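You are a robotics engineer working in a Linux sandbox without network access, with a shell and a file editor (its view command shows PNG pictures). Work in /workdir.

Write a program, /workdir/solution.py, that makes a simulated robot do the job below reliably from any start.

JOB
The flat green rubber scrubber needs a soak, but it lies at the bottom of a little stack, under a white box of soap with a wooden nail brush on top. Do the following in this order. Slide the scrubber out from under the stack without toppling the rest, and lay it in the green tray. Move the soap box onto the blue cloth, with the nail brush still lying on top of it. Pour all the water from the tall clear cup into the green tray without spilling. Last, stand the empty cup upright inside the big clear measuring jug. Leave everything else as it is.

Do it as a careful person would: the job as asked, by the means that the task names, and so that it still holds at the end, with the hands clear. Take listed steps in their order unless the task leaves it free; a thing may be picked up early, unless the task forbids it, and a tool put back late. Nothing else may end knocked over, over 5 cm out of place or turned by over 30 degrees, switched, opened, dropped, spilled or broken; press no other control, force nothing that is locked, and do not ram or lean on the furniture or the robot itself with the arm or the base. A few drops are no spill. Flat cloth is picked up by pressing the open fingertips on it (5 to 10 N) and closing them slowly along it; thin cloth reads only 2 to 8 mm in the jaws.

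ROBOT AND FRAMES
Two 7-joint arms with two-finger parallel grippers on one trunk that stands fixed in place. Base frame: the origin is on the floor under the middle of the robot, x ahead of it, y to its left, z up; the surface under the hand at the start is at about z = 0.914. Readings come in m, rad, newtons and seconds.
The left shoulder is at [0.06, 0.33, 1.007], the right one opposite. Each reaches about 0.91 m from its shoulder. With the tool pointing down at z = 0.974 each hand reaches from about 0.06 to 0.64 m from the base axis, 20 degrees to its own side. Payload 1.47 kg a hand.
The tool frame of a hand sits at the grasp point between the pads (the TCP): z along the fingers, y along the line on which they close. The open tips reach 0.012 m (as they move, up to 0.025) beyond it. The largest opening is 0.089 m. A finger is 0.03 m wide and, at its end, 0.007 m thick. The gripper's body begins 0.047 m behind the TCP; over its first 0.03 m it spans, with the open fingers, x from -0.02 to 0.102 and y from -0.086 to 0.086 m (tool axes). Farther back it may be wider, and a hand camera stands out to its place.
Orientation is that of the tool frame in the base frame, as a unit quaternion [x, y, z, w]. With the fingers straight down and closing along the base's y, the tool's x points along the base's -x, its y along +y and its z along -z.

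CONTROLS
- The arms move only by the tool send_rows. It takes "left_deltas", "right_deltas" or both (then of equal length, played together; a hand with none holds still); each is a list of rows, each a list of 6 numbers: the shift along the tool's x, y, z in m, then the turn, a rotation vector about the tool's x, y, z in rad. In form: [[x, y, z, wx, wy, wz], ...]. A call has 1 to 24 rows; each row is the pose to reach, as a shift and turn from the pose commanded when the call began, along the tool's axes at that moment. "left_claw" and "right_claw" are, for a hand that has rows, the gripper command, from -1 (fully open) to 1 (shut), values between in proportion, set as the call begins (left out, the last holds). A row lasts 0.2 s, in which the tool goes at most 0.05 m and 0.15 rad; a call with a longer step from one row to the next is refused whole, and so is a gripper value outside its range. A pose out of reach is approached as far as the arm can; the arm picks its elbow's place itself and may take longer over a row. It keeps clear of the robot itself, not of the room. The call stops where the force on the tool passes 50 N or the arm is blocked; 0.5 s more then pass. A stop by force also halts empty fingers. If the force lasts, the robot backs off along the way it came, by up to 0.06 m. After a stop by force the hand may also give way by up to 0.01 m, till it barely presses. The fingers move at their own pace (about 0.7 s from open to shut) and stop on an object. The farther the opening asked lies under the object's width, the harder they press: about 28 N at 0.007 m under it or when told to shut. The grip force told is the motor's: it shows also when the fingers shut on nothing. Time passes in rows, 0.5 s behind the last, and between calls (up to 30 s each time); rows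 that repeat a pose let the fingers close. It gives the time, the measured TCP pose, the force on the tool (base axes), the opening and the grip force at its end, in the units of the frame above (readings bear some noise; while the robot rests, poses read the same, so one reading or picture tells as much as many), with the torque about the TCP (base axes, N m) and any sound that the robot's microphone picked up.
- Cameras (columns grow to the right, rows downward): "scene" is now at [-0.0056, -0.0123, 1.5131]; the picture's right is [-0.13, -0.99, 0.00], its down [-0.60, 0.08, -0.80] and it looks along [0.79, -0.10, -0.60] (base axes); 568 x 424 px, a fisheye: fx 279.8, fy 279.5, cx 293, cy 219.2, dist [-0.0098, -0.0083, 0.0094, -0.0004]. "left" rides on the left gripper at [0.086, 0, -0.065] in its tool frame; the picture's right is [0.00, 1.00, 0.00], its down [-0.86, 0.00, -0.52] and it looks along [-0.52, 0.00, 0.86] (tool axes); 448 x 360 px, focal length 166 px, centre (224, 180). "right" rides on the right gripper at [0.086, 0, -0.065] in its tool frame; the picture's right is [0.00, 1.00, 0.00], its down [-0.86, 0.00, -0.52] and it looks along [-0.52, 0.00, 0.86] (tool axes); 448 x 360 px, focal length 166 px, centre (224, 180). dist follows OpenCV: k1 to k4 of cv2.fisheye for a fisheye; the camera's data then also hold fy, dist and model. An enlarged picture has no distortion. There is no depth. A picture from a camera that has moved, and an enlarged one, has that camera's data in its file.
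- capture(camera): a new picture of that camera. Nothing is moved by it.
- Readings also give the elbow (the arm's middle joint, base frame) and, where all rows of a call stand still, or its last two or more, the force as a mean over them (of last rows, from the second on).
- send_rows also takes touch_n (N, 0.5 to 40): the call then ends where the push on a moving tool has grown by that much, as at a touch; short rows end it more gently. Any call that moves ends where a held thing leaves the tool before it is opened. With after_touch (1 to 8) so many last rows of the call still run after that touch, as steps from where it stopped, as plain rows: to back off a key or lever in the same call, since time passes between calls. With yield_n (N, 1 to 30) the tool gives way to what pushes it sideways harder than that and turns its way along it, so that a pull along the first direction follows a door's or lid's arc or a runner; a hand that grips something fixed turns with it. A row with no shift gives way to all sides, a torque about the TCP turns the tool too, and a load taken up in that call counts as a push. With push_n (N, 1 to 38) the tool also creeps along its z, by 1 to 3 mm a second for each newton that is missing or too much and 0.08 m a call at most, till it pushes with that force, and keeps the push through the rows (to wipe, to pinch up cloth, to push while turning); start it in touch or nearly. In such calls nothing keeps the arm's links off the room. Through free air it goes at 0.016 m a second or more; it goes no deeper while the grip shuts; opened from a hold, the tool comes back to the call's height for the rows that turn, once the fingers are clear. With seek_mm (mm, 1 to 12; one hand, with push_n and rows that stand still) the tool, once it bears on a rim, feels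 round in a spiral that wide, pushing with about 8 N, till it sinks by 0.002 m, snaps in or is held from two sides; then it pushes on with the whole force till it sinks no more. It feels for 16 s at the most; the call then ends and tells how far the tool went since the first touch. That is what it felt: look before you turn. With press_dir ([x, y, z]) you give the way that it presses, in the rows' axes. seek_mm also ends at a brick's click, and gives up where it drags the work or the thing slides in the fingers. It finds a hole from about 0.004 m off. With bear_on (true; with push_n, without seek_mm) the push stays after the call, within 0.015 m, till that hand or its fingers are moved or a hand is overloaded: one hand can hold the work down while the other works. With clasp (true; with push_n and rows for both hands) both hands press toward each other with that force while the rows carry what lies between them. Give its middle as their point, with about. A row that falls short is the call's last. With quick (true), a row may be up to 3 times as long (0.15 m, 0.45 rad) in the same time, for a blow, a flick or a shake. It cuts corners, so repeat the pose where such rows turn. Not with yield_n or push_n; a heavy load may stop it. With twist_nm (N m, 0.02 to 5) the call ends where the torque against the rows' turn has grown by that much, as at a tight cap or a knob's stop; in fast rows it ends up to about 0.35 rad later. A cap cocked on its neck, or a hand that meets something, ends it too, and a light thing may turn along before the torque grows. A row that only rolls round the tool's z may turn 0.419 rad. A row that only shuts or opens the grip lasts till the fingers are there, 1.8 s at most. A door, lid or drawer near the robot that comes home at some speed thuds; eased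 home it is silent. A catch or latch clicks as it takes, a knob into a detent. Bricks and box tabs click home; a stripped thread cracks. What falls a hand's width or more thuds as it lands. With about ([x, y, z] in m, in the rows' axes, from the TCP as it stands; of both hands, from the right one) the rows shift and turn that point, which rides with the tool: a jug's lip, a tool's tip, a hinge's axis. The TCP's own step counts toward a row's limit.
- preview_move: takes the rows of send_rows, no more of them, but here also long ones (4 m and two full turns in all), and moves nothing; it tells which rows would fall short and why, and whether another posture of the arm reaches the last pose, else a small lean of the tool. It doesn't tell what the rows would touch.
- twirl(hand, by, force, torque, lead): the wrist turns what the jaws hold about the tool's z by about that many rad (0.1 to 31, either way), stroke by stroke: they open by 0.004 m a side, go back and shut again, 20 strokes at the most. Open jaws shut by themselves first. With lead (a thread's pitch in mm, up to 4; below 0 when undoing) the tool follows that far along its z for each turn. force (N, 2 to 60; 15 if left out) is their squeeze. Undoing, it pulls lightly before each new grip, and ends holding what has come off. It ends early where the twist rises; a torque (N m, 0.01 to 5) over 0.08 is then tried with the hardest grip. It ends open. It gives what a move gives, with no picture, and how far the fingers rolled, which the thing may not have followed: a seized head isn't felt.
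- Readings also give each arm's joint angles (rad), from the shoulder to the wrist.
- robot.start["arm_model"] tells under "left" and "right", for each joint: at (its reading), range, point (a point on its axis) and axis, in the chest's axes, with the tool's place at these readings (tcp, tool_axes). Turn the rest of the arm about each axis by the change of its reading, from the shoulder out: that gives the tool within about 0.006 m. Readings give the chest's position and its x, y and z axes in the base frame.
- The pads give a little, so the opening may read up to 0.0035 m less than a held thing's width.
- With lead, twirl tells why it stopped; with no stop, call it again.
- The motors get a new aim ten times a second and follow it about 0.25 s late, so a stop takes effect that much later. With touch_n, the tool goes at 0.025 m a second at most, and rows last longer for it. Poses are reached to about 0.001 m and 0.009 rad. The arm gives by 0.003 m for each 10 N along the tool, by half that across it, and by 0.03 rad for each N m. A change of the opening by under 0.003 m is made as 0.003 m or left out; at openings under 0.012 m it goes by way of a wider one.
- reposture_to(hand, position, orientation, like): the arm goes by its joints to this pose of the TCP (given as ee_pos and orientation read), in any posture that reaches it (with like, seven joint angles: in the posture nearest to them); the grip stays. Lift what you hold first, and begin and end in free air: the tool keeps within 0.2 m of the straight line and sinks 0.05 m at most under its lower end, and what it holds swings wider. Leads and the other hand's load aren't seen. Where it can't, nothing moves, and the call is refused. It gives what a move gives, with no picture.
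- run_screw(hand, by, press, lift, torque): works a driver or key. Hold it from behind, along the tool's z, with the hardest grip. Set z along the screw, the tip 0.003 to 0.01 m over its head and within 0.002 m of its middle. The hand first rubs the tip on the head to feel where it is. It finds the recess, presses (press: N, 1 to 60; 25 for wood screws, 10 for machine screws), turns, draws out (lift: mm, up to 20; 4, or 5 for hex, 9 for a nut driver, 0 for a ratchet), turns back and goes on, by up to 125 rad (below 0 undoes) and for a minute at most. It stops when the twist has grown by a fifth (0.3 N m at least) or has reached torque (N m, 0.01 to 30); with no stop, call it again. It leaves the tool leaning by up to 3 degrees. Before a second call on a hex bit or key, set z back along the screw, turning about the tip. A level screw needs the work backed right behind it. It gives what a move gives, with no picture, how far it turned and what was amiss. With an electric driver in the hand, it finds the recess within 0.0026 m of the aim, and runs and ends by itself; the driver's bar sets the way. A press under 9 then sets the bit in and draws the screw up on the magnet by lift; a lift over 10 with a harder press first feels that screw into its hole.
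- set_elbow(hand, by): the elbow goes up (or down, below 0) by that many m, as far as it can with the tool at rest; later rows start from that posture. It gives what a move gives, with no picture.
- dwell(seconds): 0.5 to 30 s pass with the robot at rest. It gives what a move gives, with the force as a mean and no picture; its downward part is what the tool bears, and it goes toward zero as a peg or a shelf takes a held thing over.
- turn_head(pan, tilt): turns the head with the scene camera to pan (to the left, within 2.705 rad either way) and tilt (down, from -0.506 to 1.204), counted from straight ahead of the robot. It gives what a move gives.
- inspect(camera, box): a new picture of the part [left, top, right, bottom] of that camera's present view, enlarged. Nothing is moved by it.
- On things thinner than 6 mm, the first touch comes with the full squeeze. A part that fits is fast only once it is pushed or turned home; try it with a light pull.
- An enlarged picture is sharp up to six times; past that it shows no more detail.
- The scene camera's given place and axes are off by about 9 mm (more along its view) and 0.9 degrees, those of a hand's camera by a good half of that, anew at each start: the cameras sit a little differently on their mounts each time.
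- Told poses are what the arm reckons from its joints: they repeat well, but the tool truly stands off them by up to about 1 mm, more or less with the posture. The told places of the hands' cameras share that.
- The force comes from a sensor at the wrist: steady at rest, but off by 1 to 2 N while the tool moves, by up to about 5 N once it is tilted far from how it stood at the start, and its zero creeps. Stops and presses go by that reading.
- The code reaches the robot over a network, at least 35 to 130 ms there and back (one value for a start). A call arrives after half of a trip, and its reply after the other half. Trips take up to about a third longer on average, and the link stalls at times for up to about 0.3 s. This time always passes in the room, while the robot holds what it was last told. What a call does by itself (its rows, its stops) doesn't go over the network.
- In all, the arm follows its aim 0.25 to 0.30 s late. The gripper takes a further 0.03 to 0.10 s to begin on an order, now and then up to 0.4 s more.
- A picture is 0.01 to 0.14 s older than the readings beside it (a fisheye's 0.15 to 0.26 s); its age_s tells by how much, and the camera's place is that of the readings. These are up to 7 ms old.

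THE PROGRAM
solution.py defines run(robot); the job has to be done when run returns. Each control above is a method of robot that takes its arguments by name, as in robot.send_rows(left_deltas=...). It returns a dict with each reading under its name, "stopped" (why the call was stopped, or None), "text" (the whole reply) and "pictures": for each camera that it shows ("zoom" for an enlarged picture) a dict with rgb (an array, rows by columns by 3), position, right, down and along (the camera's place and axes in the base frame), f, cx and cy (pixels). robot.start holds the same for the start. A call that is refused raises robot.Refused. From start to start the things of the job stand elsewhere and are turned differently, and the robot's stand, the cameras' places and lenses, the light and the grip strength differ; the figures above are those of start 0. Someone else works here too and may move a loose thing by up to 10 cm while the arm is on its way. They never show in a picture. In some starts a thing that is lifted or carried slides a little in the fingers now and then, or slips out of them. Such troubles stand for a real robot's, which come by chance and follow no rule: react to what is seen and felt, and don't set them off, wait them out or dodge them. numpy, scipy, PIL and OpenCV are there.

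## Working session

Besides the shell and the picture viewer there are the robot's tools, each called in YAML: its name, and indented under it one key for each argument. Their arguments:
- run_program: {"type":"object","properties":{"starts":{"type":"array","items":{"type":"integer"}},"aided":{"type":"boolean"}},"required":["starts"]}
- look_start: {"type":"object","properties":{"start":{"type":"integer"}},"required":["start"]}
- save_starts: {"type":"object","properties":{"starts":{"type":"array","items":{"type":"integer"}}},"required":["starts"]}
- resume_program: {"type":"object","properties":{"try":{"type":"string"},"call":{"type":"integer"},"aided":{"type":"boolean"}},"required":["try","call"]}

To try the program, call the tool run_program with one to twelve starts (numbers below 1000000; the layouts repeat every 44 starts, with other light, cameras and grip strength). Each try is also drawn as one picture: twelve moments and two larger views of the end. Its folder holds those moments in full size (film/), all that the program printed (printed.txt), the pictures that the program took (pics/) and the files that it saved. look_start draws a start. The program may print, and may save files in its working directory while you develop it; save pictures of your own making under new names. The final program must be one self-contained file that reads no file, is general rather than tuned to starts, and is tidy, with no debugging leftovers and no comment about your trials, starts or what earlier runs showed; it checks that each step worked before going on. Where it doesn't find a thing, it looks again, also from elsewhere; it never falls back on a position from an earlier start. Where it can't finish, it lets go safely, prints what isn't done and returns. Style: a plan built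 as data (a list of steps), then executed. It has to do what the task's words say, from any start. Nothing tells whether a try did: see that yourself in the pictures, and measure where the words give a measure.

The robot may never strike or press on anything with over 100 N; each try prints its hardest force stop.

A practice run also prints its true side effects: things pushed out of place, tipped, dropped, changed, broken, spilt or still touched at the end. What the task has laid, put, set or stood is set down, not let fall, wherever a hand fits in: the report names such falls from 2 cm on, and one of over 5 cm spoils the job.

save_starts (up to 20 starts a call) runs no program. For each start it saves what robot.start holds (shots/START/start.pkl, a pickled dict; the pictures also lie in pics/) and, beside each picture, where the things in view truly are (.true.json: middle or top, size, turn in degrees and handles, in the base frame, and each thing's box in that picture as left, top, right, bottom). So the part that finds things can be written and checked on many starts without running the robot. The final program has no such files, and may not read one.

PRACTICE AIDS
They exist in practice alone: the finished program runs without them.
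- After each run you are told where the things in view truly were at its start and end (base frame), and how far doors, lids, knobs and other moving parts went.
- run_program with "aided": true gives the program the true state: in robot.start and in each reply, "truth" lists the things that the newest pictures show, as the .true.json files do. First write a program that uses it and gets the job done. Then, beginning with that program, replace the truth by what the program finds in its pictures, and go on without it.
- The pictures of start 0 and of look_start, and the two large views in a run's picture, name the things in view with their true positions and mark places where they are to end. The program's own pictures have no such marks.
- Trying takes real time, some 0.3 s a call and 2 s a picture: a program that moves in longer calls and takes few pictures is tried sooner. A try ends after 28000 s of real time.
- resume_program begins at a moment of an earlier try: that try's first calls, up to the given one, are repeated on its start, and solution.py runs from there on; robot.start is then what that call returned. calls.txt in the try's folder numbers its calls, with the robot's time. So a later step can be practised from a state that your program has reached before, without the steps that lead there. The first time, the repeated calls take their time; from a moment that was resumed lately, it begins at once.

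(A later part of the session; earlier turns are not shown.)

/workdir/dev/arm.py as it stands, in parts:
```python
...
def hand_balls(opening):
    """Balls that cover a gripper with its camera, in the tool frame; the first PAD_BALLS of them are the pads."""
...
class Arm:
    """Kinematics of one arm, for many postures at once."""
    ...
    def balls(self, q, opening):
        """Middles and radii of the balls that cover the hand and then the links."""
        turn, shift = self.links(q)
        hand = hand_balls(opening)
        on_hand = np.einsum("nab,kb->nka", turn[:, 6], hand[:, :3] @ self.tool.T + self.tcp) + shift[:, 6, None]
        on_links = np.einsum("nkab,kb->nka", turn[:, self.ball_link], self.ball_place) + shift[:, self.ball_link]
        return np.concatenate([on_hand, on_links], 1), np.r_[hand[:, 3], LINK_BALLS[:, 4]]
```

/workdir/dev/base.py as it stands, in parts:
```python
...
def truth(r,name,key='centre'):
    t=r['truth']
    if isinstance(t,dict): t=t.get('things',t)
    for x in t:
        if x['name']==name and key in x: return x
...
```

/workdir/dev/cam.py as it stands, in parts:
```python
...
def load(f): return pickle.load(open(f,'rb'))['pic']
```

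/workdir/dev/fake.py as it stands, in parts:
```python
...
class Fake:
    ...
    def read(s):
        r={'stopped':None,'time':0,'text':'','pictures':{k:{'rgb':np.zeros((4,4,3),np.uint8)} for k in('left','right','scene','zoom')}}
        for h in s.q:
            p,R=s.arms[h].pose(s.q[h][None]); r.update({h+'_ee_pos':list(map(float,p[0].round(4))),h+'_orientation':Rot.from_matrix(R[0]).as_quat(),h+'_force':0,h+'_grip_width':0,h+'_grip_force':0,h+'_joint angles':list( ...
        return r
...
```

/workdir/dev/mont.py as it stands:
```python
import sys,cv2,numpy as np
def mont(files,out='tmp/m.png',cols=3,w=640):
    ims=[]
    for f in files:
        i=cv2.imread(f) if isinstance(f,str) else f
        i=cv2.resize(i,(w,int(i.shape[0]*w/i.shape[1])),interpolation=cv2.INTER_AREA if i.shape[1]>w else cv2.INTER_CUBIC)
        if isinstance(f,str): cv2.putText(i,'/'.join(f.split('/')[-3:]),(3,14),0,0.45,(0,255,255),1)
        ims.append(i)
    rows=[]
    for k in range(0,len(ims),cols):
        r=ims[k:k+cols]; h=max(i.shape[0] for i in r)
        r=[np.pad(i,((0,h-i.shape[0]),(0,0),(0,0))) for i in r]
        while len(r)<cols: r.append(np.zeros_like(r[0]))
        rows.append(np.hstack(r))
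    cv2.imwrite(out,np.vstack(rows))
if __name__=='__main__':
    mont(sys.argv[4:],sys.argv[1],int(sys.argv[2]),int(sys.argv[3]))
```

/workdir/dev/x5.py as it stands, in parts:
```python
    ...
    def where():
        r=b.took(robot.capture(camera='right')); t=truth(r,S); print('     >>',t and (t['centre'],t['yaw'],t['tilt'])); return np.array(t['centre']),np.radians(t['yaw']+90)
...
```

View /workdir/tmp/m1.png

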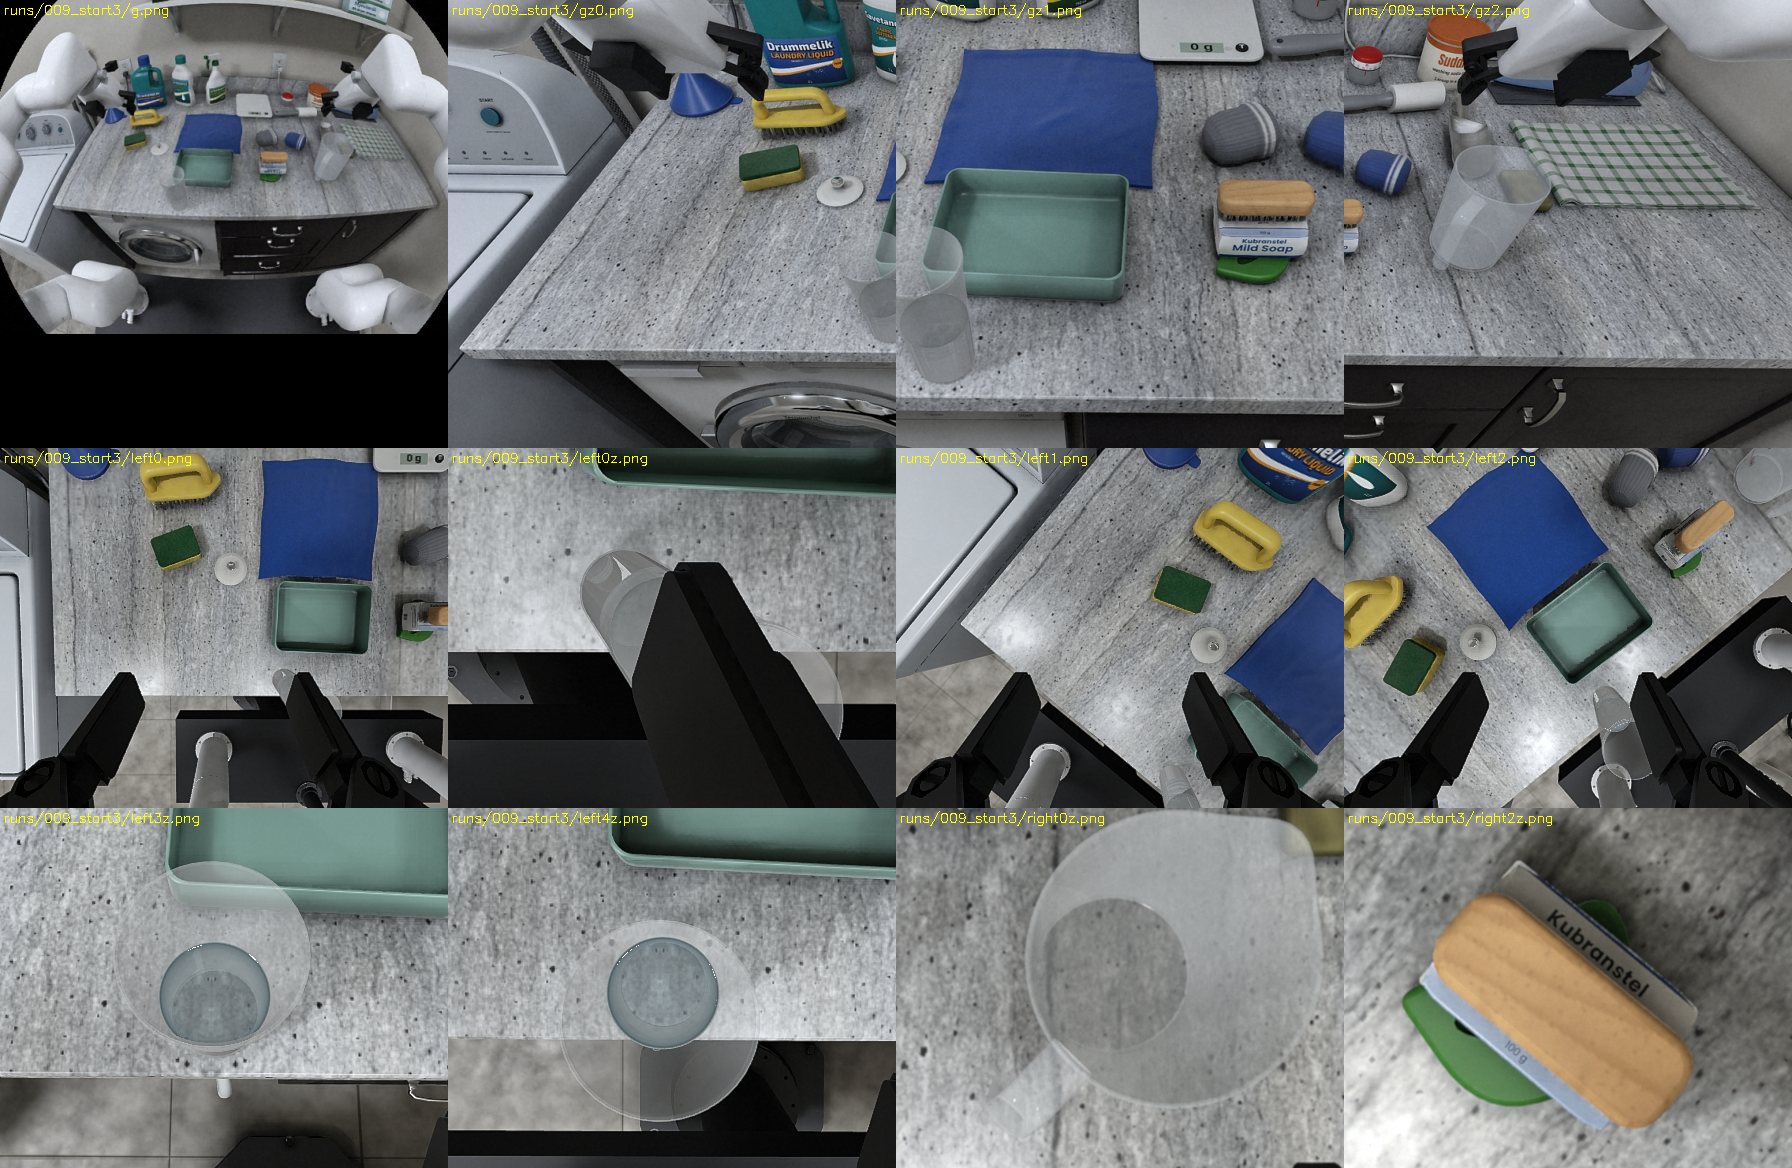

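```bash
cd /workdir; cat > dev/p0_head.py <<'E'
"""Soak the scrubber: slide it out of the stack into the tray, move the soap box onto the cloth,
pour the cup into the tray and stand the cup in the jug."""
import itertools
from dataclasses import dataclass, field, replace

import cv2
import numpy as np
from scipy.optimize import least_squares, minimize
from scipy.spatial.transform import Rotation as Rot

COUNTER = 0.914
UP = np.array([0.0, 0.0, 1.0])
HANDS = {"left": 1, "right": -1}
WIDEST = 0.089


class Trouble(Exception):
    """A step did not go as planned and may be tried again."""


class Unsafe(Exception):
    """The job cannot go on."""


def unit(vector):
    return np.asarray(vector, float) / np.linalg.norm(vector)


def turn_z(degrees):
    c, s = np.cos(np.radians(degrees)), np.sin(np.radians(degrees))
    return np.array([[c, -s, 0], [s, c, 0], [0, 0, 1.0]])


def tool(heading, pitch):
    """Tool axes with the fingers pitched down from a compass heading and the camera on their upper side."""
    c, s = np.cos(np.radians(pitch)), np.sin(np.radians(pitch))
    return turn_z(heading) @ np.array([[s, 0, c], [0, -1, 0], [c, 0, -s]])


def at_height(point, z):
    return np.array([point[0], point[1], z])


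def apart(a, b):
    """The level distance between two points."""
    return float(np.hypot(a[0] - b[0], a[1] - b[1]))


def wrap(degrees, period=360):
    return (degrees + period / 2) % period - period / 2


E
cat > dev/p1_camera.py <<'E'
class View:
    """A pinhole picture with its camera; mount is a correction of the camera's turn, place and focal length."""

    def __init__(self, camera, picture, mount=np.zeros(7)):
        self.camera = camera
        self.picture = picture
        self.rgb = np.asarray(picture["rgb"], np.float32)
        self.height, self.width = self.rgb.shape[:2]
        self.centre = np.array([picture["cx"], picture["cy"]]) - 0.5
        self.free = np.ones((self.height, self.width), np.float32)
        self.correct(mount)

    def correct(self, mount):
        told = np.array([self.picture[axis] for axis in ("right", "down", "along")], float)
        self.axes = Rot.from_rotvec(mount[:3]).as_matrix() @ told
        self.eye = np.array(self.picture["position"]) + mount[3:6] @ told
        self.focal = self.picture["f"] * (1 + mount[6])

    def depth(self, points):
        return (np.asarray(points) - self.eye) @ self.axes[2]

    def project(self, points):
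        local = (np.asarray(points) - self.eye) @ self.axes.T
        return self.centre + self.focal * local[..., :2] / np.maximum(local[..., 2:], 1e-3)

    def ground(self, pixels, z=COUNTER):
        """Where the rays through these pixels meet the height z."""
        rays = (np.asarray(pixels) - self.centre) / self.focal @ self.axes[:2] + self.axes[2]
        return self.eye + rays * ((z - self.eye[2]) / np.minimum(rays[..., 2:], -1e-3))

    def sample(self, image, pixels):
        """The image at these pixels (an array of rows by columns by 2); zero outside it."""
        pixels = np.clip(pixels, -1e4, 1e4).astype(np.float32)
        return cv2.remap(image, pixels[..., 0], pixels[..., 1], cv2.INTER_LINEAR)

    def hide(self, middles, radii):
        """Marks what lies behind these balls as not seen."""
        for pixel, depth, radius in zip(self.project(middles), self.depth(middles), radii):
            if depth > radius:
                slant = 1 + np.sum((pixel - self.centre) ** 2) / self.focal ** 2
                if slant < 16:
                    size = self.focal * radius * slant ** 0.75 / np.sqrt(depth ** 2 - radius ** 2)
                    cv2.circle(self.free, tuple(int(v) for v in pixel), int(size) + 2, 0, -1)


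def blur(image, sigma):
    return cv2.GaussianBlur(image, (0, 0), sigma)


def grid(x_range, y_range, step, z=COUNTER):
    x, y = np.meshgrid(np.arange(*x_range, step), np.arange(*y_range, step), indexing="ij")
    return np.dstack([x, y, np.full_like(x, z)])


def counter_grain(view, plan, step):
    """The speckle of the bare counter as seen from straight above, and where the view shows it."""
    pixels = view.project(plan)
    coarseness = max(0.3, 0.4 * step * view.focal / view.depth(view.ground([view.width / 2, view.height / 2])))
    rgb = view.sample(blur(view.rgb, coarseness), pixels)
    grey = rgb.mean(2)
    tint = blur(rgb, 1.5) / (np.median(view.rgb.reshape(-1, 3), 0) + 1)
    bare = (view.sample(view.free, pixels) > 0.99) & (blur(grey, 2) > 45) & (np.ptp(tint, axis=2) < 0.15 * tint.mean(2))
    shade = np.log(grey + 10)
    return blur(shade, 0.7) - blur(shade, 4), bare


def speckle_matches(views, reach):
    """Pixels at which two views show the same patch of the counter, looked for within this reach."""
    step, half = 0.0015, 16
    plan = grid((0.26, 0.8), (-0.75, 0.75), step)
    grains = [counter_grain(view, plan, step) for view in views]
    margin = int(reach / step)
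    rim = half + margin
    matches = []
    for (a, (grain_a, bare_a)), (b, (grain_b, bare_b)) in itertools.combinations(zip(views, grains), 2):
        if np.allclose(a.eye, b.eye, atol=0.01):
            continue
        common = cv2.blur((bare_a & bare_b).astype(np.float32), (2 * half + 1,) * 2) > 0.98
        first, second = [], []
        for i, j in np.argwhere(common[rim:-rim:half, rim:-rim:half]) * half + rim:
            score = cv2.matchTemplate(grain_b[i - rim:i + rim + 1, j - rim:j + rim + 1],
                                      grain_a[i - half:i + half + 1, j - half:j + half + 1], cv2.TM_CCOEFF_NORMED)
            u, v = np.unravel_index(score.argmax(), score.shape)
            if score[u, v] > 0.55 and 0 < min(u, v) and max(u, v) < 2 * margin:
                shift = [u - margin + vertex(*score[u - 1:u + 2, v]), v - margin + vertex(*score[u, v - 1:v + 2]), 0]
                first.append(plan[i, j])
                second.append(plan[i, j] + step * np.array(shift))
        if len(first) >= 4:
            matches.append((a, b, a.project(first), b.project(second)))
    return matches


def vertex(before, peak, after):
    return 0.5 * (before - after) / min(before - 2 * peak + after, -1e-9)


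def calibrate(views):
    """The corrections that make all views agree on the counter's speckle, and the misfit that is left."""
    cameras = sorted({view.camera for view in views})
    spread = np.tile([0.01] * 3 + [0.006] * 3 + [0.004], len(cameras))

    def misfit(guess, matches):
        mounts = dict(zip(cameras, (guess * spread).reshape(-1, 7)))
        for view in views:
            view.correct(mounts[view.camera])
        gaps = [(a.ground(in_a) - b.ground(in_b))[:, :2].ravel() for a, b, in_a, in_b in matches]
        return np.concatenate(gaps + [guess * 0.0005])

    guess = np.zeros(len(spread))
    for reach, scales in ((0.035, (0.004, 0.001)), (0.006, (0.0004,))):
        matches = speckle_matches(views, reach)
        for scale in scales:
            guess = least_squares(misfit, guess, loss="cauchy", f_scale=scale, args=(matches,), max_nfev=30).x
        left = misfit(guess, matches)[:-len(guess)]
    return dict(zip(cameras, (guess * spread).reshape(-1, 7))), np.median(np.abs(left)) if len(left) > 100 else np.inf


E
cat > dev/data.py <<'E'
import pickle,glob,time,sys,os
def load_parts(*parts):
    src=''.join(open(f'/workdir/dev/{p}.py').read()+'\n\n' for p in parts); exec(compile(src,'parts','exec'),globals())
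STARTS=[0,1,2,3,4,8,9,13,14,16,17,18]
_st=pickle.load(open('/workdir/shots/0/start.pkl','rb'))
def getview(run,name,mounts=None):
    d=pickle.load(open(f'/workdir/runs/{run}/{name}.pkl','rb'))
    cam='scene' if name[0]=='g' else ('left' if name.startswith('left') else 'right')
    v=View(cam,d['pic'],np.zeros(7) if mounts is None else mounts[cam]); r=d['r']
    for h in HANDS:
        a=Arm(_st['arm_model'][h],np.array(_st['chest position'])); c,rad=a.balls(np.array([r[h+'_joint angles']]),r[h+'_grip_width'])
        if h==cam: v.hide(c[0,:48],rad[:48])
        else: v.hide(c[0],rad+0.01)
    return v
def gettruth(s):
    T=pickle.load(open(f'/workdir/runs/009_start{s}/truth.pkl','rb')); o={}
    for t in T:
        k={'silicone scrubber':'scrubber','soap box':'box','nail brush':'brush','peg tray':'tray','face cloth':'cloth','tall plastic cup':'cup','jug':'jug'}.get(t['name'])
        if k: o[k]=np.array([*t.get('centre',t.get('top'))[:2],t.get('yaw',0)])
    return o
E
cat > dev/c1.py <<'E'
exec(open('/workdir/dev/data.py').read()); load_parts('p0_head','p1_camera','arm')
np.set_printoptions(precision=1,suppress=True,linewidth=200)
M={}
for s in STARTS:
    t=time.time()
    V=[getview(f'009_start{s}',n) for n in 'left0 left1 left2 right0 right1 right2 gz0 gz1 gz2'.split()]
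    m,e=calibrate(V); M[s]=m
    print(s,'%.1fs'%(time.time()-t),'%.2fmm'%(e*1000),*[m[c]*1000 for c in m])
pickle.dump(M,open('/workdir/tmp/mounts.pkl','wb'))
E
python3 dev/c1.py; python3 -c "
import pickle
for n in ('left0','left0z','gz0','gz1'):
    p=pickle.load(open('/workdir/runs/009_start3/%s.pkl'%n,'rb'))['pic']; print({k:v for k,v in p.items() if k!='rgb'})"
```

```text
0 3.0s infmm [0. 0. 0. 0. 0. 0. 0.] [0. 0. 0. 0. 0. 0. 0.] [0. 0. 0. 0. 0. 0. 0.]
1 2.2s infmm [0. 0. 0. 0. 0. 0. 0.] [0. 0. 0. 0. 0. 0. 0.] [0. 0. 0. 0. 0. 0. 0.]
2 2.1s infmm [0. 0. 0. 0. 0. 0. 0.] [0. 0. 0. 0. 0. 0. 0.] [0. 0. 0. 0. 0. 0. 0.]
3 2.2s infmm [0. 0. 0. 0. 0. 0. 0.] [0. 0. 0. 0. 0. 0. 0.] [0. 0. 0. 0. 0. 0. 0.]
4 2.3s infmm [0. 0. 0. 0. 0. 0. 0.] [0. 0. 0. 0. 0. 0. 0.] [0. 0. 0. 0. 0. 0. 0.]
8 2.5s infmm [0. 0. 0. 0. 0. 0. 0.] [0. 0. 0. 0. 0. 0. 0.] [0. 0. 0. 0. 0. 0. 0.]
9 2.3s infmm [0. 0. 0. 0. 0. 0. 0.] [0. 0. 0. 0. 0. 0. 0.] [0. 0. 0. 0. 0. 0. 0.]
13 2.3s infmm [0. 0. 0. 0. 0. 0. 0.] [0. 0. 0. 0. 0. 0. 0.] [0. 0. 0. 0. 0. 0. 0.]
14 2.5s infmm [0. 0. 0. 0. 0. 0. 0.] [0. 0. 0. 0. 0. 0. 0.] [0. 0. 0. 0. 0. 0. 0.]
16 2.1s infmm [0. 0. 0. 0. 0. 0. 0.] [0. 0. 0. 0. 0. 0. 0.] [0. 0. 0. 0. 0. 0. 0.]
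17 2.3s infmm [0. 0. 0. 0. 0. 0. 0.] [0. 0. 0. 0. 0. 0. 0.] [0. 0. 0. 0. 0. 0. 0.]
18 2.0s infmm [0. 0. 0. 0. 0. 0. 0.] [0. 0. 0. 0. 0. 0. 0.] [0. 0. 0. 0. 0. 0. 0.]
{'position': array([0.4932, 0.3002, 1.3194]), 'right': array([-0.0023, -1.    , -0.0029]), 'down': array([-0.9997,  0.0023,  0.023 ]), 'along': array([-0.023 ,  0.0029, -0.9997]), 'f': 166.4, 'cx': 224.0, 'cy': 180.0, 'age_s': 0.096}
{'position': array([0.4932, 0.3002, 1.3194]), 'right': array([-0.0023, -1.    , -0.0029]), 'down': array([-0.9997,  0.0023,  0.023 ]), 'along': array([-0.023 ,  0.0029, -0.9997]), 'f': 626.6, 'cx': -48.9, 'cy': -51.5, 'age_s': 0.096}
{'position': array([-1.5300e-02,  1.0000e-04,  1.4944e+00]), 'right': array([ 0.0014, -1.    ,  0.    ]), 'down': array([-0.7504, -0.0011, -0.661 ]), 'along': array([ 0.661 ,  0.0009, -0.7504]), 'f': 659.2, 'cx': 718.8, 'cy': 315.6, 'age_s': 0.171}
{'position': array([-1.5300e-02,  1.0000e-04,  1.4944e+00]), 'right': array([ 0.0014, -1.    ,  0.    ]), 'down': array([-0.7504, -0.0011, -0.661 ]), 'along': array([ 0.661 ,  0.001 , -0.7504]), 'f': 929.0, 'cx': 283.8, 'cy': 318.3, 'age_s': 0.177}
```

```bash
cd /workdir; cat > dev/c2.py <<'E'
exec(open('/workdir/dev/data.py').read()); load_parts('p0_head','p1_camera','arm')
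V=[getview(f'009_start3',n) for n in 'left0 left1 left2 gz0 gz1'.split()]
plan=grid((0.26,0.8),(-0.25,0.75),0.0015); o=[]
for v in V:
    g,b=counter_grain(v,plan,0.0015); im=np.clip(128+g*600,0,255).astype(np.uint8); im=np.dstack([im,im,np.where(b,im,255)]); o.append(im[::-1,::-1])
o.append(o[0]*0)
cv2.imwrite('tmp/m1.png',np.vstack([np.hstack(o[:2]),np.hstack(o[2:4]),np.hstack(o[4:])]))
E
python3 dev/c2.py
```

```text
(no output)
```

View /workdir/tmp/m1.png

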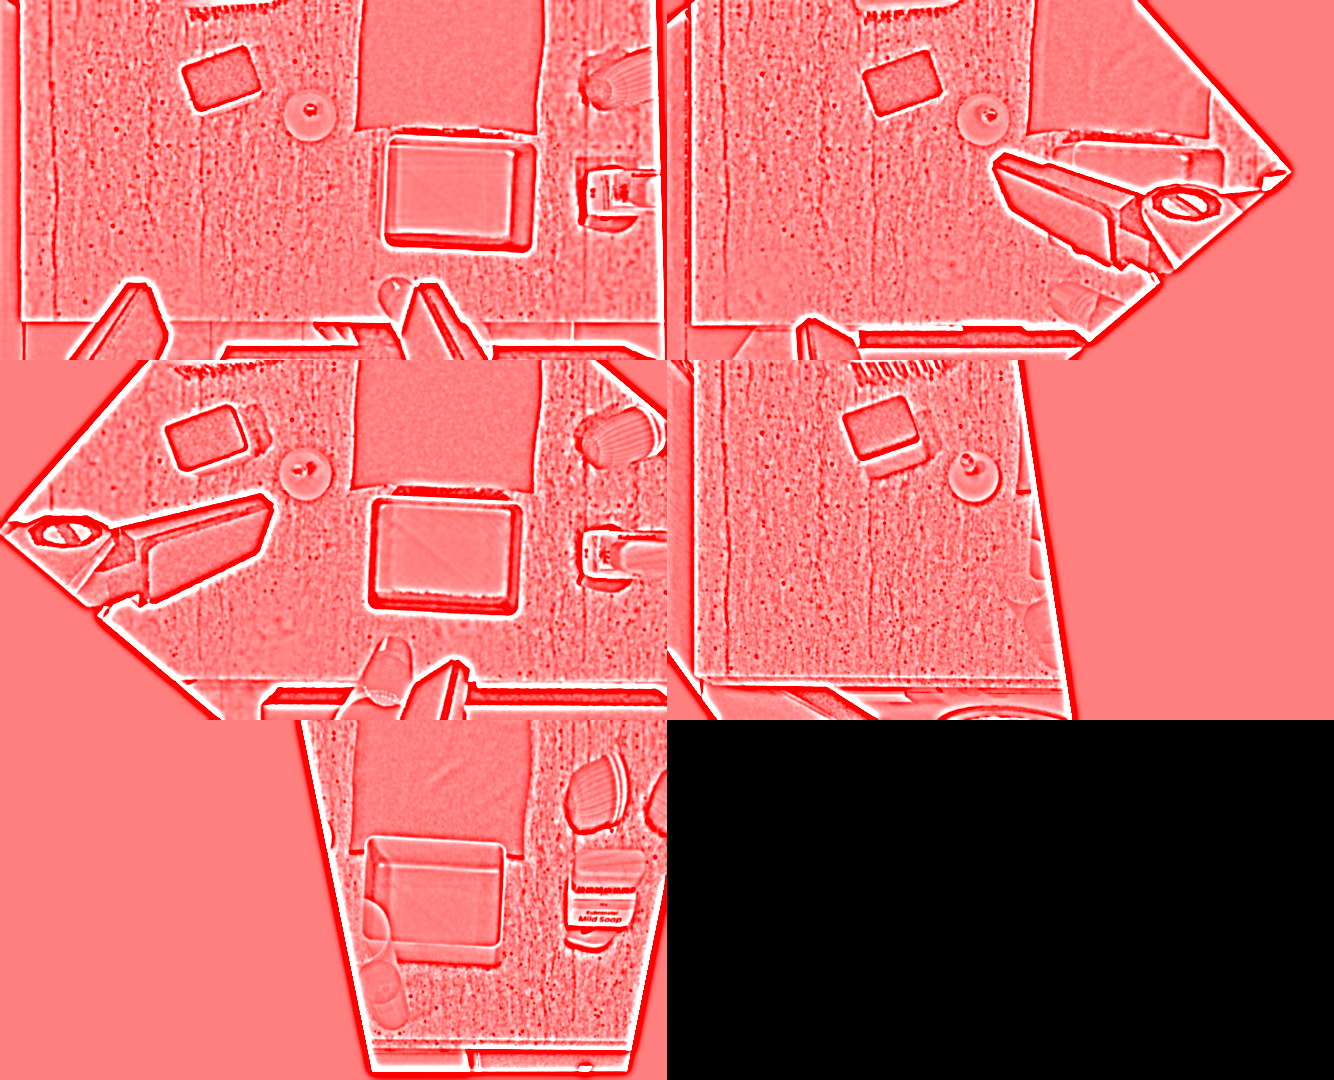

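```bash
cd /workdir; cat > dev/c2.py <<'E'
exec(open('/workdir/dev/data.py').read()); load_parts('p0_head','p1_camera','arm')
V=[getview(f'009_start3',n) for n in 'left0 left1 left2 gz0 gz1'.split()]
for v in V: print(v.free.mean(),v.rgb.mean(), np.median(v.rgb.reshape(-1,3),0))
d=pickle.load(open(f'/workdir/runs/009_start3/left0.pkl','rb')); print(d['r']['left_grip_width'],len(hand_balls(0.08)))
v=V[0]; plan=grid((0.26,0.8),(-0.25,0.75),0.0015); px=v.project(plan); print(v.sample(v.free,px).mean())
E
python3 dev/c2.py
```

```text
0.0 102.89656 [110. 115. 117.]
0.0 112.79236 [126. 127. 123.]
0.0 101.62021 [108. 111. 120.]
0.0 118.6504 [126. 129. 132.]
0.0 110.0693 [107. 116. 124.]
0.0887 46
0.0
```

```bash
cd /workdir; python3 - <<'E'
s=open('dev/p1_camera.py').read()
a=s.index('    def ground(self'); b=s.index('    def sample')
s=s[:a]+'''    def rays(self, pixels):
        return (np.asarray(pixels) - self.centre) / self.focal @ self.axes[:2] + self.axes[2]

    def ground(self, pixels, z=COUNTER):
        """Where the rays through these pixels meet the height z."""
        rays = self.rays(pixels)
        return self.eye + rays * ((z - self.eye[2]) / np.minimum(rays[..., 2:], -1e-3))

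'''+s[b:]
a=s.index('        for pixel, depth, radius in'); b=s.index('def blur')
s=s[:a]+'''        rays = self.rays(np.dstack(np.meshgrid(np.arange(1.5, self.width, 4), np.arange(1.5, self.height, 4))))
        offsets = middles - self.eye
        tangents = np.sum(offsets ** 2, 1) - radii ** 2
        ahead = rays @ offsets[tangents > 0].T / np.linalg.norm(rays, axis=2, keepdims=True)
        clear = cv2.erode((ahead < np.sqrt(tangents[tangents > 0])).all(2).astype(np.float32), np.ones((3, 3)))
        self.free *= cv2.resize(clear, (self.width, self.height), interpolation=cv2.INTER_NEAREST)


'''+s[b:]
open('dev/p1_camera.py','w').write(s)
E
sed -i 's/c\[0,:48\],rad\[:48\]/c[0,:42],rad[:42]/' dev/data.py; python3 dev/c2.py;  python3 dev/c1.py
```

```text
0.86299604 102.89656 [110. 115. 117.]
0.86210316 112.79236 [126. 127. 123.]
0.86944443 101.62021 [108. 111. 120.]
0.83306885 118.6504 [126. 129. 132.]
1.0 110.0693 [107. 116. 124.]
0.0887 46
0.9311097
0 10.3s 0.20mm [-5.9 -5.5 -2.3  5.9  1.4 -2.4 15.5] [ 0.2 -6.2  4.5  0.7  1.9 -1.3  3.1] [14.3 -9.6  1.7 -8.  -1.4  7.4 -5.6]
1 10.5s 0.28mm [ -6.    4.3  -8.    7.3   2.  -19.6  55.8] [-6.3 -0.8 -0.4 -1.8  3.6  2.  17.7] [-9.8  5.2  2.4 -0.5  1.3 16.  -0.5]
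2 10.0s 0.13mm [13.7 -5.4 -6.9  2.7 -3.5  8.2  2.6] [ 6.1 12.  -4.3  2.4  0.5 -8.1  9.7] [-11.8  -0.6  12.5   0.4   4.3  17.1  -0.1]
3 9.5s 0.15mm [ 7.9 -3.5 -0.9  4.6 -3.6 11.5  0.9] [  3.7  -5.  -10.5   4.3   0.4   5.2  13.4] [ 3.4 -8.1  6.3  4.4 -4.3 -9.7  1.6]
4 8.9s 0.11mm [ -0.1 -19.3  -2.    3.7   1.3  16.7   5.2] [-12.6   7.   -2.8  -3.3   0.8  -3.1   2.6] [  8.  -12.3   3.5  -4.1   6.2 -10.7   0.1]
8 10.2s 0.13mm [15.6 -1.8 -2.6 -5.4 -6.1  1.4  2.8] [-1.6 -3.  -1.8 -2.6 -1.5  0.8  5.1] [16.9 15.9  4.2 -2.1 -3.8  4.2 -0.6]
9 10.2s 0.16mm [-5.   4.9 -5.5 -1.6 -6.6 -7.   7.7] [-0.2 -2.4  9.   3.7  3.   6.2 -1.4] [-10.7  13.8  -4.4   5.1   7.6 -17.3   0.1]
13 9.5s 0.12mm [-5.  -0.2  0.3 -0.6 -3.8  2.5  5.7] [-2.5  7.3  9.7 -2.7 -2.6 -6.4 13.7] [ 4.3  2.8 -3.7  4.3  7.9  2.  -0.3]
14 9.9s 0.12mm [ 5.1  6.5  6.3  0.5  4.  -0.7 -1.9] [ 8.1  0.5  4.6  3.9  3.8 -9.8  8.3] [ 7.   5.6 -3.4  6.7 -4.6 -2.5 -0.1]
16 9.7s 0.20mm [-9.7  2.1  4.6 -1.5  1.5 -2.5 23.3] [-3.4 -2.   6.9 -0.7  2.6 -5.6  3.9] [ 9.8  2.8 30.7 -0.7 12.6 -1.3 -6.5]
17 9.4s 0.18mm [ 0.3  0.1  0.7  1.6 -0.9 -3.2  3.3] [ -8.3  -3.4  -7.5  -0.7   5.9 -15.2  10.2] [ -7.2 -10.7  -4.7  -8.6  -4.2   1.4  -0.6]
18 10.1s 0.13mm [ 0.3  1.1 -2.7  1.1 -3.3 -7.5 -0. ] [-5.8 -0.7 -4.4  3.7  5.5 -0.3 -2.2] [ 7.9 -7.  -8.1 -1.4 -1.7  4.3 -0.2]
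```

```bash
cd /workdir; python3 -c "
import pickle
for s in (1,16):
  for n in ('left0','right0','g'):
    p=pickle.load(open('/workdir/runs/009_start%d/%s.pkl'%(s,n),'rb'))['pic']; print({k:v for k,v in p.items() if k not in('rgb','right','down','along')})"
cat > dev/c2.py <<'E'
exec(open('/workdir/dev/data.py').read()); load_parts('p0_head','p1_camera','arm')
M=pickle.load(open('/workdir/tmp/mounts.pkl','rb')); o=[]
for s in (1,16):
    N='left0 left1 left2 right0 right1 right2 gz0 gz1 gz2'.split()
    V=[getview(f'009_start{s}',n,M[s]) for n in N]
    ms=speckle_matches(V,0.006)
    for k in (0,1,2):
        im=V[k].rgb[...,::-1].astype(np.uint8).copy(); im=cv2.resize(im,None,fx=1.4,fy=1.4)
        for a,b,pa,pb in ms:
            if a is V[k] and b.camera=='scene':
                q=a.project(b.ground(pb))
                for u,w in zip(pa,q): cv2.line(im,tuple((u*1.4).astype(int)),tuple(((u+(w-u)*20)*1.4).astype(int)),(0,0,255),1); cv2.circle(im,tuple((u*1.4).astype(int)),1,(0,255,0))
        o.append(im)
cv2.imwrite('tmp/m1.png',np.vstack([np.hstack(o[:3]),np.hstack(o[3:])]))
E
python3 dev/c2.py
```

```text
{'position': array([0.4928, 0.2998, 1.3195]), 'f': 166.4, 'cx': 224.0, 'cy': 180.0, 'age_s': 0.117}
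{'position': array([ 0.4929, -0.2998,  1.3185]), 'f': 166.4, 'cx': 224.0, 'cy': 180.0, 'age_s': 0.113}
{'position': array([-1.5400e-02,  1.0000e-04,  1.4942e+00]), 'f': 279.8, 'cx': 293.0, 'cy': 219.2, 'fy': 279.5, 'dist': array([-0.0098, -0.0083,  0.0094, -0.0004]), 'model': 'fisheye', 'age_s': 0.204}
{'position': array([0.4932, 0.3001, 1.3197]), 'f': 166.4, 'cx': 224.0, 'cy': 180.0, 'age_s': 0.108}
{'position': array([ 0.4928, -0.3003,  1.3186]), 'f': 166.4, 'cx': 224.0, 'cy': 180.0, 'age_s': 0.114}
{'position': array([-1.5400e-02, -1.0000e-04,  1.4942e+00]), 'f': 279.8, 'cx': 293.0, 'cy': 219.2, 'fy': 279.5, 'dist': array([-0.0098, -0.0083,  0.0094, -0.0004]), 'model': 'fisheye', 'age_s': 0.244}
```

View /workdir/tmp/m1.png

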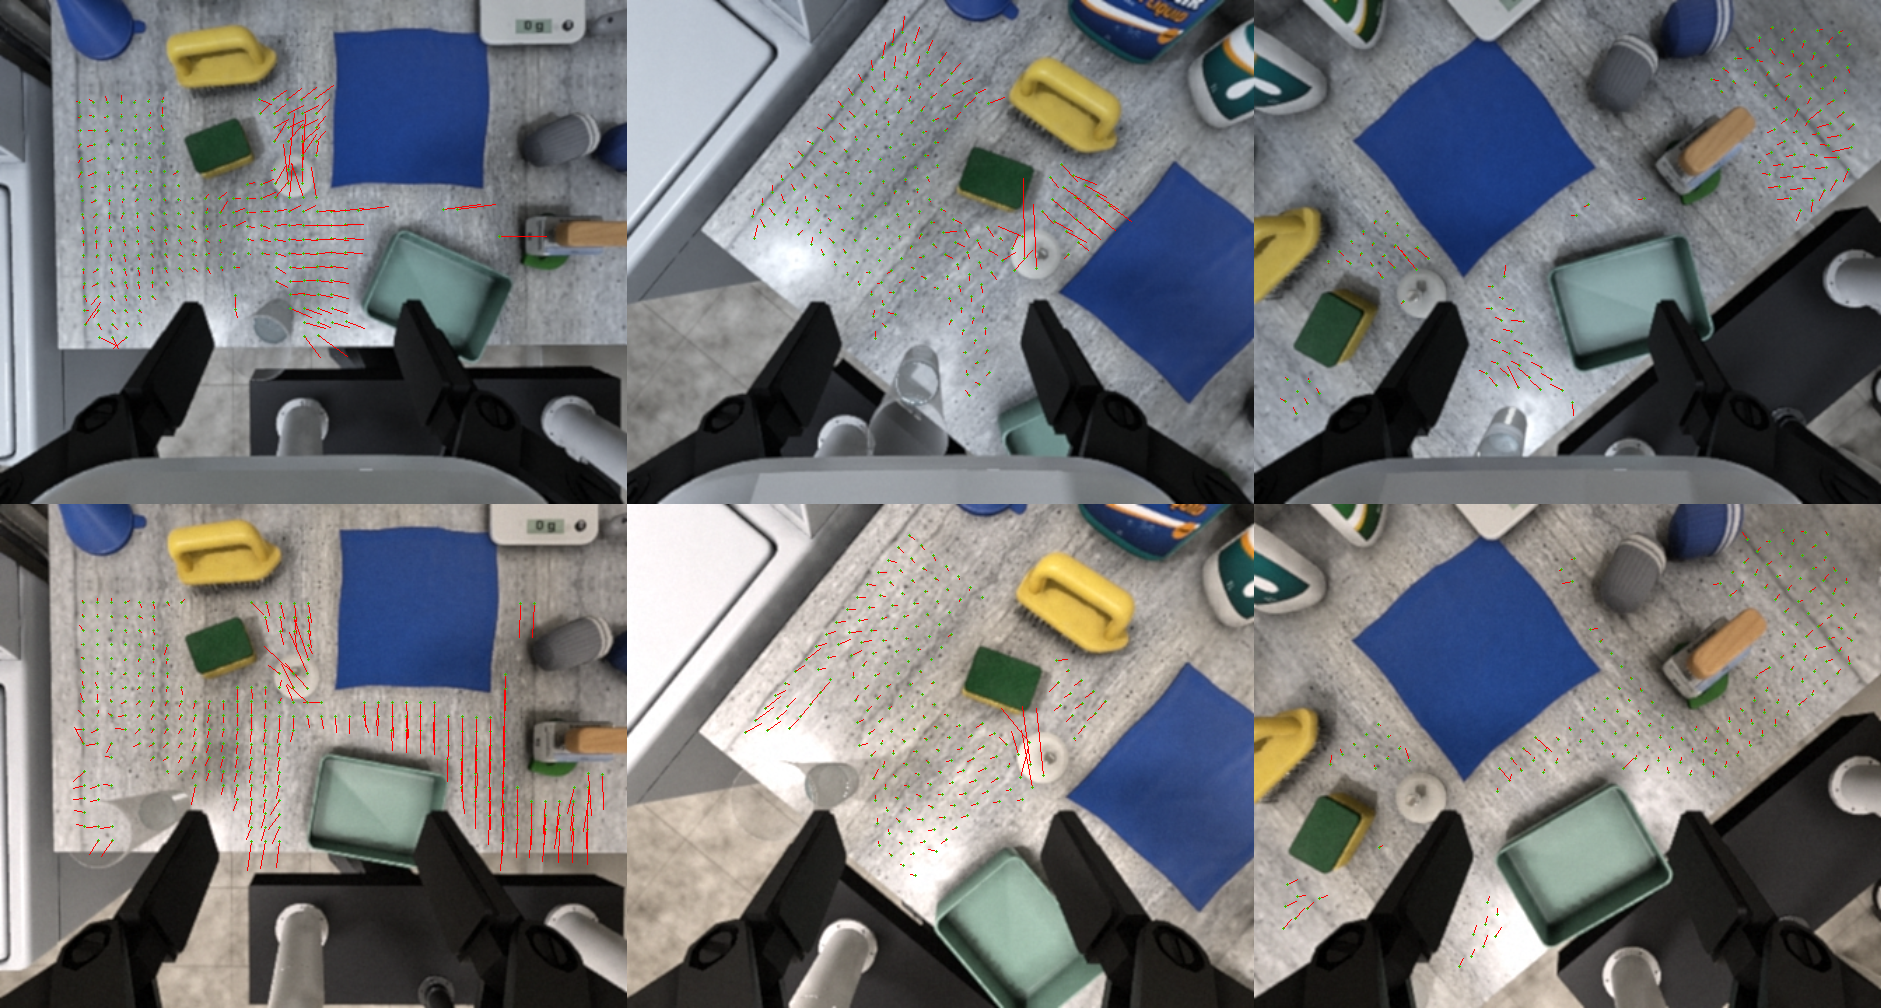

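```bash
cd /workdir; python3 - <<'E'
s=open('dev/p1_camera.py').read()
s=s.replace("mount is a correction of the camera's turn, place and focal length.","mount is a correction of the camera's turn and place.").replace('mount=np.zeros(7)','mount=np.zeros(6)')
s=s.replace('''        self.focal = self.picture["f"] * (1 + mount[6])\n''','').replace('mount[3:6]','mount[3:]').replace('''        self.free = np.ones((self.h''','''        self.focal = picture["f"]\n        self.free = np.ones((self.h''')
a=s.index('def calibrate')
s=s[:a]+'''def ground_slope(view, pixels):
    """Where these pixels lie on the counter, and how that changes with the view's correction."""
    points = view.ground(pixels)
    rays = points - view.eye
    moves = np.concatenate([np.cross(rays[:, None], view.axes), np.broadcast_to(view.axes, (len(rays), 3, 3))], 1)
    moves = moves - rays[:, None] * moves[..., 2:] / rays[:, None, 2:]
    return points[:, :2].ravel(), moves[..., :2].transpose(0, 2, 1).reshape(-1, 6)


def calibrate(views):
    """The camera corrections that make all views agree on the counter's speckle, and the misfit that is left.

    Each view from a hand gets a small correction of its own as well, for the play of the arm."""
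    cameras = sorted({view.camera for view in views})
    spread = np.array([[0.01] * 3 + [0.007] * 3] * len(cameras)
                      + [[1e-4] * 6 if view.camera == "scene" else [0.0015] * 3 + [0.0005] * 3 for view in views])
    blocks = {view: [cameras.index(view.camera), len(cameras) + i] for i, view in enumerate(views)}
    guess, gaps = np.zeros_like(spread), []
    for reach, scales in ((0.035, np.geomspace(0.02, 0.001, 8)), (0.006, np.geomspace(0.001, 0.0003, 5))):
        matches = speckle_matches(views, reach)
        for scale in scales:
            normal, pull, gaps = np.diag(spread.ravel() ** -2), guess.ravel() / spread.ravel() ** 2, []
            for a, b, in_a, in_b in matches:
                (at_a, slope_a), (at_b, slope_b) = ground_slope(a, in_a), ground_slope(b, in_b)
                slope = np.zeros((len(at_a), len(guess), 6))
                slope[:, blocks[a]] += slope_a[:, None]
                slope[:, blocks[b]] -= slope_b[:, None]
                slope, gap = slope.reshape(len(at_a), -1), at_a - at_b
                weighted = slope.T / (4 * (scale ** 2 + gap ** 2))
                normal, pull = normal + weighted @ slope, pull + weighted @ gap
                gaps.extend(np.abs(gap))
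            guess -= np.linalg.solve(normal, pull).reshape(guess.shape)
            for view in views:
                view.correct(guess[blocks[view]].sum(0))
    calibrate.own = guess[len(cameras):]
    return dict(zip(cameras, guess)), np.median(gaps) if len(gaps) > 200 else np.inf


'''
open('dev/p1_camera.py','w').write(s)
E
sed -i 's/np.zeros(7)/np.zeros(6)/' dev/data.py
cat > dev/c1.py <<'E'
exec(open('/workdir/dev/data.py').read()); load_parts('p0_head','p1_camera','arm')
np.set_printoptions(precision=1,suppress=True,linewidth=200)
M={}
for s in STARTS:
    t=time.time()
    V=[getview(f'009_start{s}',n) for n in 'left0 left1 left2 right0 right1 right2 gz0 gz1 gz2'.split()]
    m,e=calibrate(V); M[s]=m
    print(s,'%.1fs'%(time.time()-t),'%.2fmm'%(e*1000),*[m[c]*1000 for c in m], np.abs(calibrate.own[:6]).max(0)*1000)
    if s==1: print(calibrate.own*1000)
pickle.dump(M,open('/workdir/tmp/mounts.pkl','wb'))
E
python3 dev/c1.py
```

```text
0 9.8s 0.06mm [-5.6 -4.1 -4.   6.8  1.1  2.7] [-0.5 -7.   4.1  0.5  3.1  0.2] [13.  -9.1  0.5 -7.4 -0.2  2.9] [0.9 1.1 2.  0.5 0.2 0.8]
1 8.6s 0.07mm [-11.1   2.   -8.3   5.4   1.9  -1.6] [-7.6  0.5 -0.  -0.7  1.9  6.7] [-12.4   5.7   2.7  -0.2   1.8  13.8] [2.2 3.8 1.2 0.1 0.2 0.7]
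[[ 0.5 -1.4  1.2  0.1  0.1  0.2]
 [-2.2 -2.4 -1.1 -0.  -0.1 -0.6]
 [ 1.5  3.8 -0.2 -0.1  0.1  0.4]
 [ 0.4 -0.9 -0.4  0.1 -0.2  0.6]
 [-1.6  3.   0.8 -0.   0.1 -0.7]
 [ 1.1 -2.1 -0.4 -0.1  0.1  0.1]
 [-0.  -0.  -0.  -0.  -0.   0. ]
 [ 0.  -0.   0.   0.   0.  -0. ]
 [ 0.   0.   0.  -0.  -0.   0. ]]
2 9.2s 0.10mm [13.3 -4.9 -6.8  3.1 -3.1  9.1] [ 5.9 11.7 -4.3  2.4  0.7 -4.6] [-11.8  -0.7  12.5   0.5   4.5  16.8] [0.5 0.4 0.2 0.1 0.1 0.3]
3 9.0s 0.07mm [ 6.6 -3.   1.8  5.  -2.2 12.4] [ 2.2 -5.3 -8.2  3.8  0.5 10.1] [ 3.2 -7.3  8.2  5.1 -4.1 -7.6] [1.5 1.2 0.6 0.4 0.1 0.5]
4 8.6s 0.08mm [ -0.5 -18.9  -2.8   3.9   1.1  18.3] [-13.    6.6  -3.7  -3.4   1.1  -2.1] [  7.7 -12.5   2.8  -4.2   6.4 -10.6] [0.4 0.8 0.2 0.1 0.1 0.2]
8 9.2s 0.08mm [15.7 -1.3 -2.6 -5.  -6.4  2.1] [-2.9 -3.2 -1.9 -2.4 -1.   2.6] [16.6 16.2  4.1 -1.6 -3.6  3.6] [0.5 0.5 0.3 0.1 0.1 0.2]
9 9.1s 0.09mm [-4.7  4.7 -6.7 -0.2 -6.4 -2.9] [-0.9 -2.8  7.8  3.7  4.1  6.7] [-10.2  13.1  -5.2   5.3   7.5 -15.3] [2.2 0.7 0.5 0.1 0.2 0.4]
13 10.6s 0.07mm [-4.8  0.2 -0.1  0.2 -3.8  5.1] [-2.8  7.2  9.3 -2.8 -2.3 -0.7] [ 4.2  2.8 -3.9  4.6  7.9  3. ] [1.5 0.6 0.6 0.1 0.3 0.5]
14 11.4s 0.09mm [ 5.5  6.4  5.7  0.5  3.6 -1.5] [ 7.9  1.1  4.1  4.2  4.1 -6.5] [ 7.2  5.7 -3.8  6.9 -4.8 -2.7] [0.6 0.5 0.5 0.2 0.2 0.4]
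16 10.6s 0.08mm [-7.6  1.3  0.4 -1.   1.2  7.2] [-3.1 -3.8  4.9 -1.7  3.6 -3.5] [ 9.6  0.7 29.2 -2.2 13.2 -5.1] [1.9 1.5 2.1 0.4 0.2 0.4]
17 11.1s 0.08mm [ 0.2 -0.2  1.1  1.5 -0.2 -1.6] [ -6.9  -3.5  -6.6  -0.9   5.5 -11.2] [ -7.  -11.   -4.2  -8.9  -4.1   1. ] [0.3 0.6 0.7 0.2 0.2 0.3]
18 11.3s 0.08mm [ 1.4  0.5 -3.1  1.1 -3.7 -7.4] [-6.  -1.  -4.7  3.6  5.8 -1.1] [ 8.  -7.4 -8.4 -1.6 -1.7  4.3] [0.3 0.4 0.3 0.1 0.1 0. ]
```

```bash
cd /workdir; cat > dev/c3.py <<'E'
exec(open('/workdir/dev/data.py').read()); load_parts('p0_head','p1_camera','arm')
np.set_printoptions(precision=2,suppress=True,linewidth=200)
M=pickle.load(open('/workdir/tmp/mounts.pkl','rb'))
def chroma(v):
    l=np.log(blur(v.rgb,0.8)+6); c=np.dstack([l[...,0]-l[...,1],l[...,2]-l[...,1]]); g=np.zeros(2)
    for r in (0.25,0.12):
        k=(np.linalg.norm(c-g,axis=2)<r)&(l[...,1]>4.3); g=np.median(c[k],0)
    return c-g,l[...,1]-np.median(l[...,1][k])
acc={}
for s in STARTS:
    T=gettruth(s)
    for n in 'left0 left1 left2 right2 left2z right2z left4z left3z gz0 gz1 gz2'.split():
        v=getview(f'009_start{s}',n,M[s]); c,L=chroma(v); b=T['box']; o=b[:2]-[0.509,-0.155]
        def patch(p,z,hx,hy,yaw=0):
            g=grid((-hx,hx),(-hy,hy),0.002,0).reshape(-1,3)@turn_z(yaw).T+[p[0],p[1],z]; return g
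        for name,P in dict(brush=patch(b,0.994,0.01,0.035),scrub=patch(b[:2]+[-0.046,0.015],0.928,0.003,0.012),tray=patch(T['tray'],0.93,0.075,0.055,T['tray'][2]),cloth=patch(T['cloth'],0.918,0.08,0.08),
                sponge=patch(o+[0.66,0.40],0.945,0.015,0.015),yellow=patch(o+[0.79,0.383],0.96,0.015,0.03),worn=patch(o+[0.624,-0.505],0.935,0.015,0.015),sock=patch(o+[0.65,-0.27],0.96,0.01,0.01),water=patch(T['cup'],0.95,0.012,0.012)).items():
            if name=='water' and n!='left4z': continue
            px=v.project(P)[None]; ok=v.sample(v.free,px)[0]>0.9
            if ok.mean()>0.9: acc.setdefault(name,[]).append(np.r_[np.median(v.sample(c,px)[0],0),np.median(v.sample(L,px)[0])])
for k,a in acc.items():
    a=np.array(a); hue=np.degrees(np.arctan2(a[:,1],a[:,0]))%360; sat=np.hypot(a[:,0],a[:,1]); P=lambda x:np.percentile(x,[2,15,50,85,98])
    print(k,len(a),'rg',P(a[:,0]),'bg',P(a[:,1]),'L',P(a[:,2]),'hue',P(hue).round(),'sat',P(sat))
E
python3 dev/c3.py; R=runs/009_start; python3 dev/mont.py tmp/m1.png 6 300 $(for s in 0 1 2 4 8 9 13 14 16 17 18 3; do echo $R$s/left4z.png; done) $(for s in 0 1 2 4 8 9 13 14 16 17 18 3; do echo $R$s/right4z.png; done)
```

```text
scrub 75 rg [-0.63 -0.62 -0.54 -0.37 -0.3 ] bg [-0.85 -0.82 -0.72 -0.43 -0.32] L [-0.56 -0.47 -0.33 -0.12 -0.07] hue [229. 230. 233. 234. 235.] sat [0.44 0.57 0.9  1.03 1.06]
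tray 43 rg [-0.23 -0.22 -0.19 -0.16 -0.13] bg [-0.06 -0.05 -0.05 -0.03 -0.02] L [-0.13 -0.02  0.06  0.15  0.21] hue [189. 190. 193. 195. 196.] sat [0.13 0.16 0.2  0.23 0.24]
cloth 48 rg [-0.55 -0.52 -0.43 -0.3  -0.27] bg [0.47 0.51 0.59 0.64 0.66] L [-0.88 -0.78 -0.7  -0.52 -0.46] hue [119. 120. 126. 129. 130.] sat [0.54 0.59 0.73 0.83 0.86]
sponge 48 rg [-0.65 -0.62 -0.57 -0.38 -0.34] bg [-0.47 -0.46 -0.42 -0.29 -0.27] L [-0.87 -0.8  -0.75 -0.6  -0.53] hue [215. 216. 216. 217. 219.] sat [0.44 0.48 0.71 0.77 0.8 ]
yellow 38 rg [0.14 0.14 0.15 0.15 0.16] bg [-0.77 -0.75 -0.74 -0.67 -0.65] L [-0.27 -0.23 -0.    0.04  0.06] hue [281. 281. 281. 282. 283.] sat [0.67 0.69 0.75 0.77 0.78]
brush 60 rg [0.21 0.22 0.23 0.25 0.26] bg [-0.39 -0.37 -0.35 -0.33 -0.31] L [-0.4  -0.15 -0.02  0.06  0.13] hue [302. 303. 304. 304. 305.] sat [0.37 0.39 0.41 0.45 0.47]
worn 24 rg [0.   0.   0.05 0.06 0.06] bg [-0.39 -0.39 -0.38 -0.07 -0.05] L [-0.44 -0.43 -0.32 -0.01  0.03] hue [272. 274. 278. 278. 279.] sat [0.05 0.07 0.38 0.39 0.39]
sock 30 rg [-0.27 -0.26 -0.23 -0.21 -0.2 ] bg [0.44 0.45 0.47 0.5  0.53] L [-1.14 -0.9  -0.72 -0.58 -0.54] hue [114. 115. 116. 117. 118.] sat [0.49 0.5  0.52 0.56 0.59]
water 12 rg [-0.06 -0.05 -0.05 -0.04 -0.04] bg [-0.    0.    0.01  0.02  0.02] L [-0.28 -0.26 -0.23 -0.19 -0.09] hue [159. 161. 172. 179. 182.] sat [0.04 0.04 0.05 0.06 0.06]
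```

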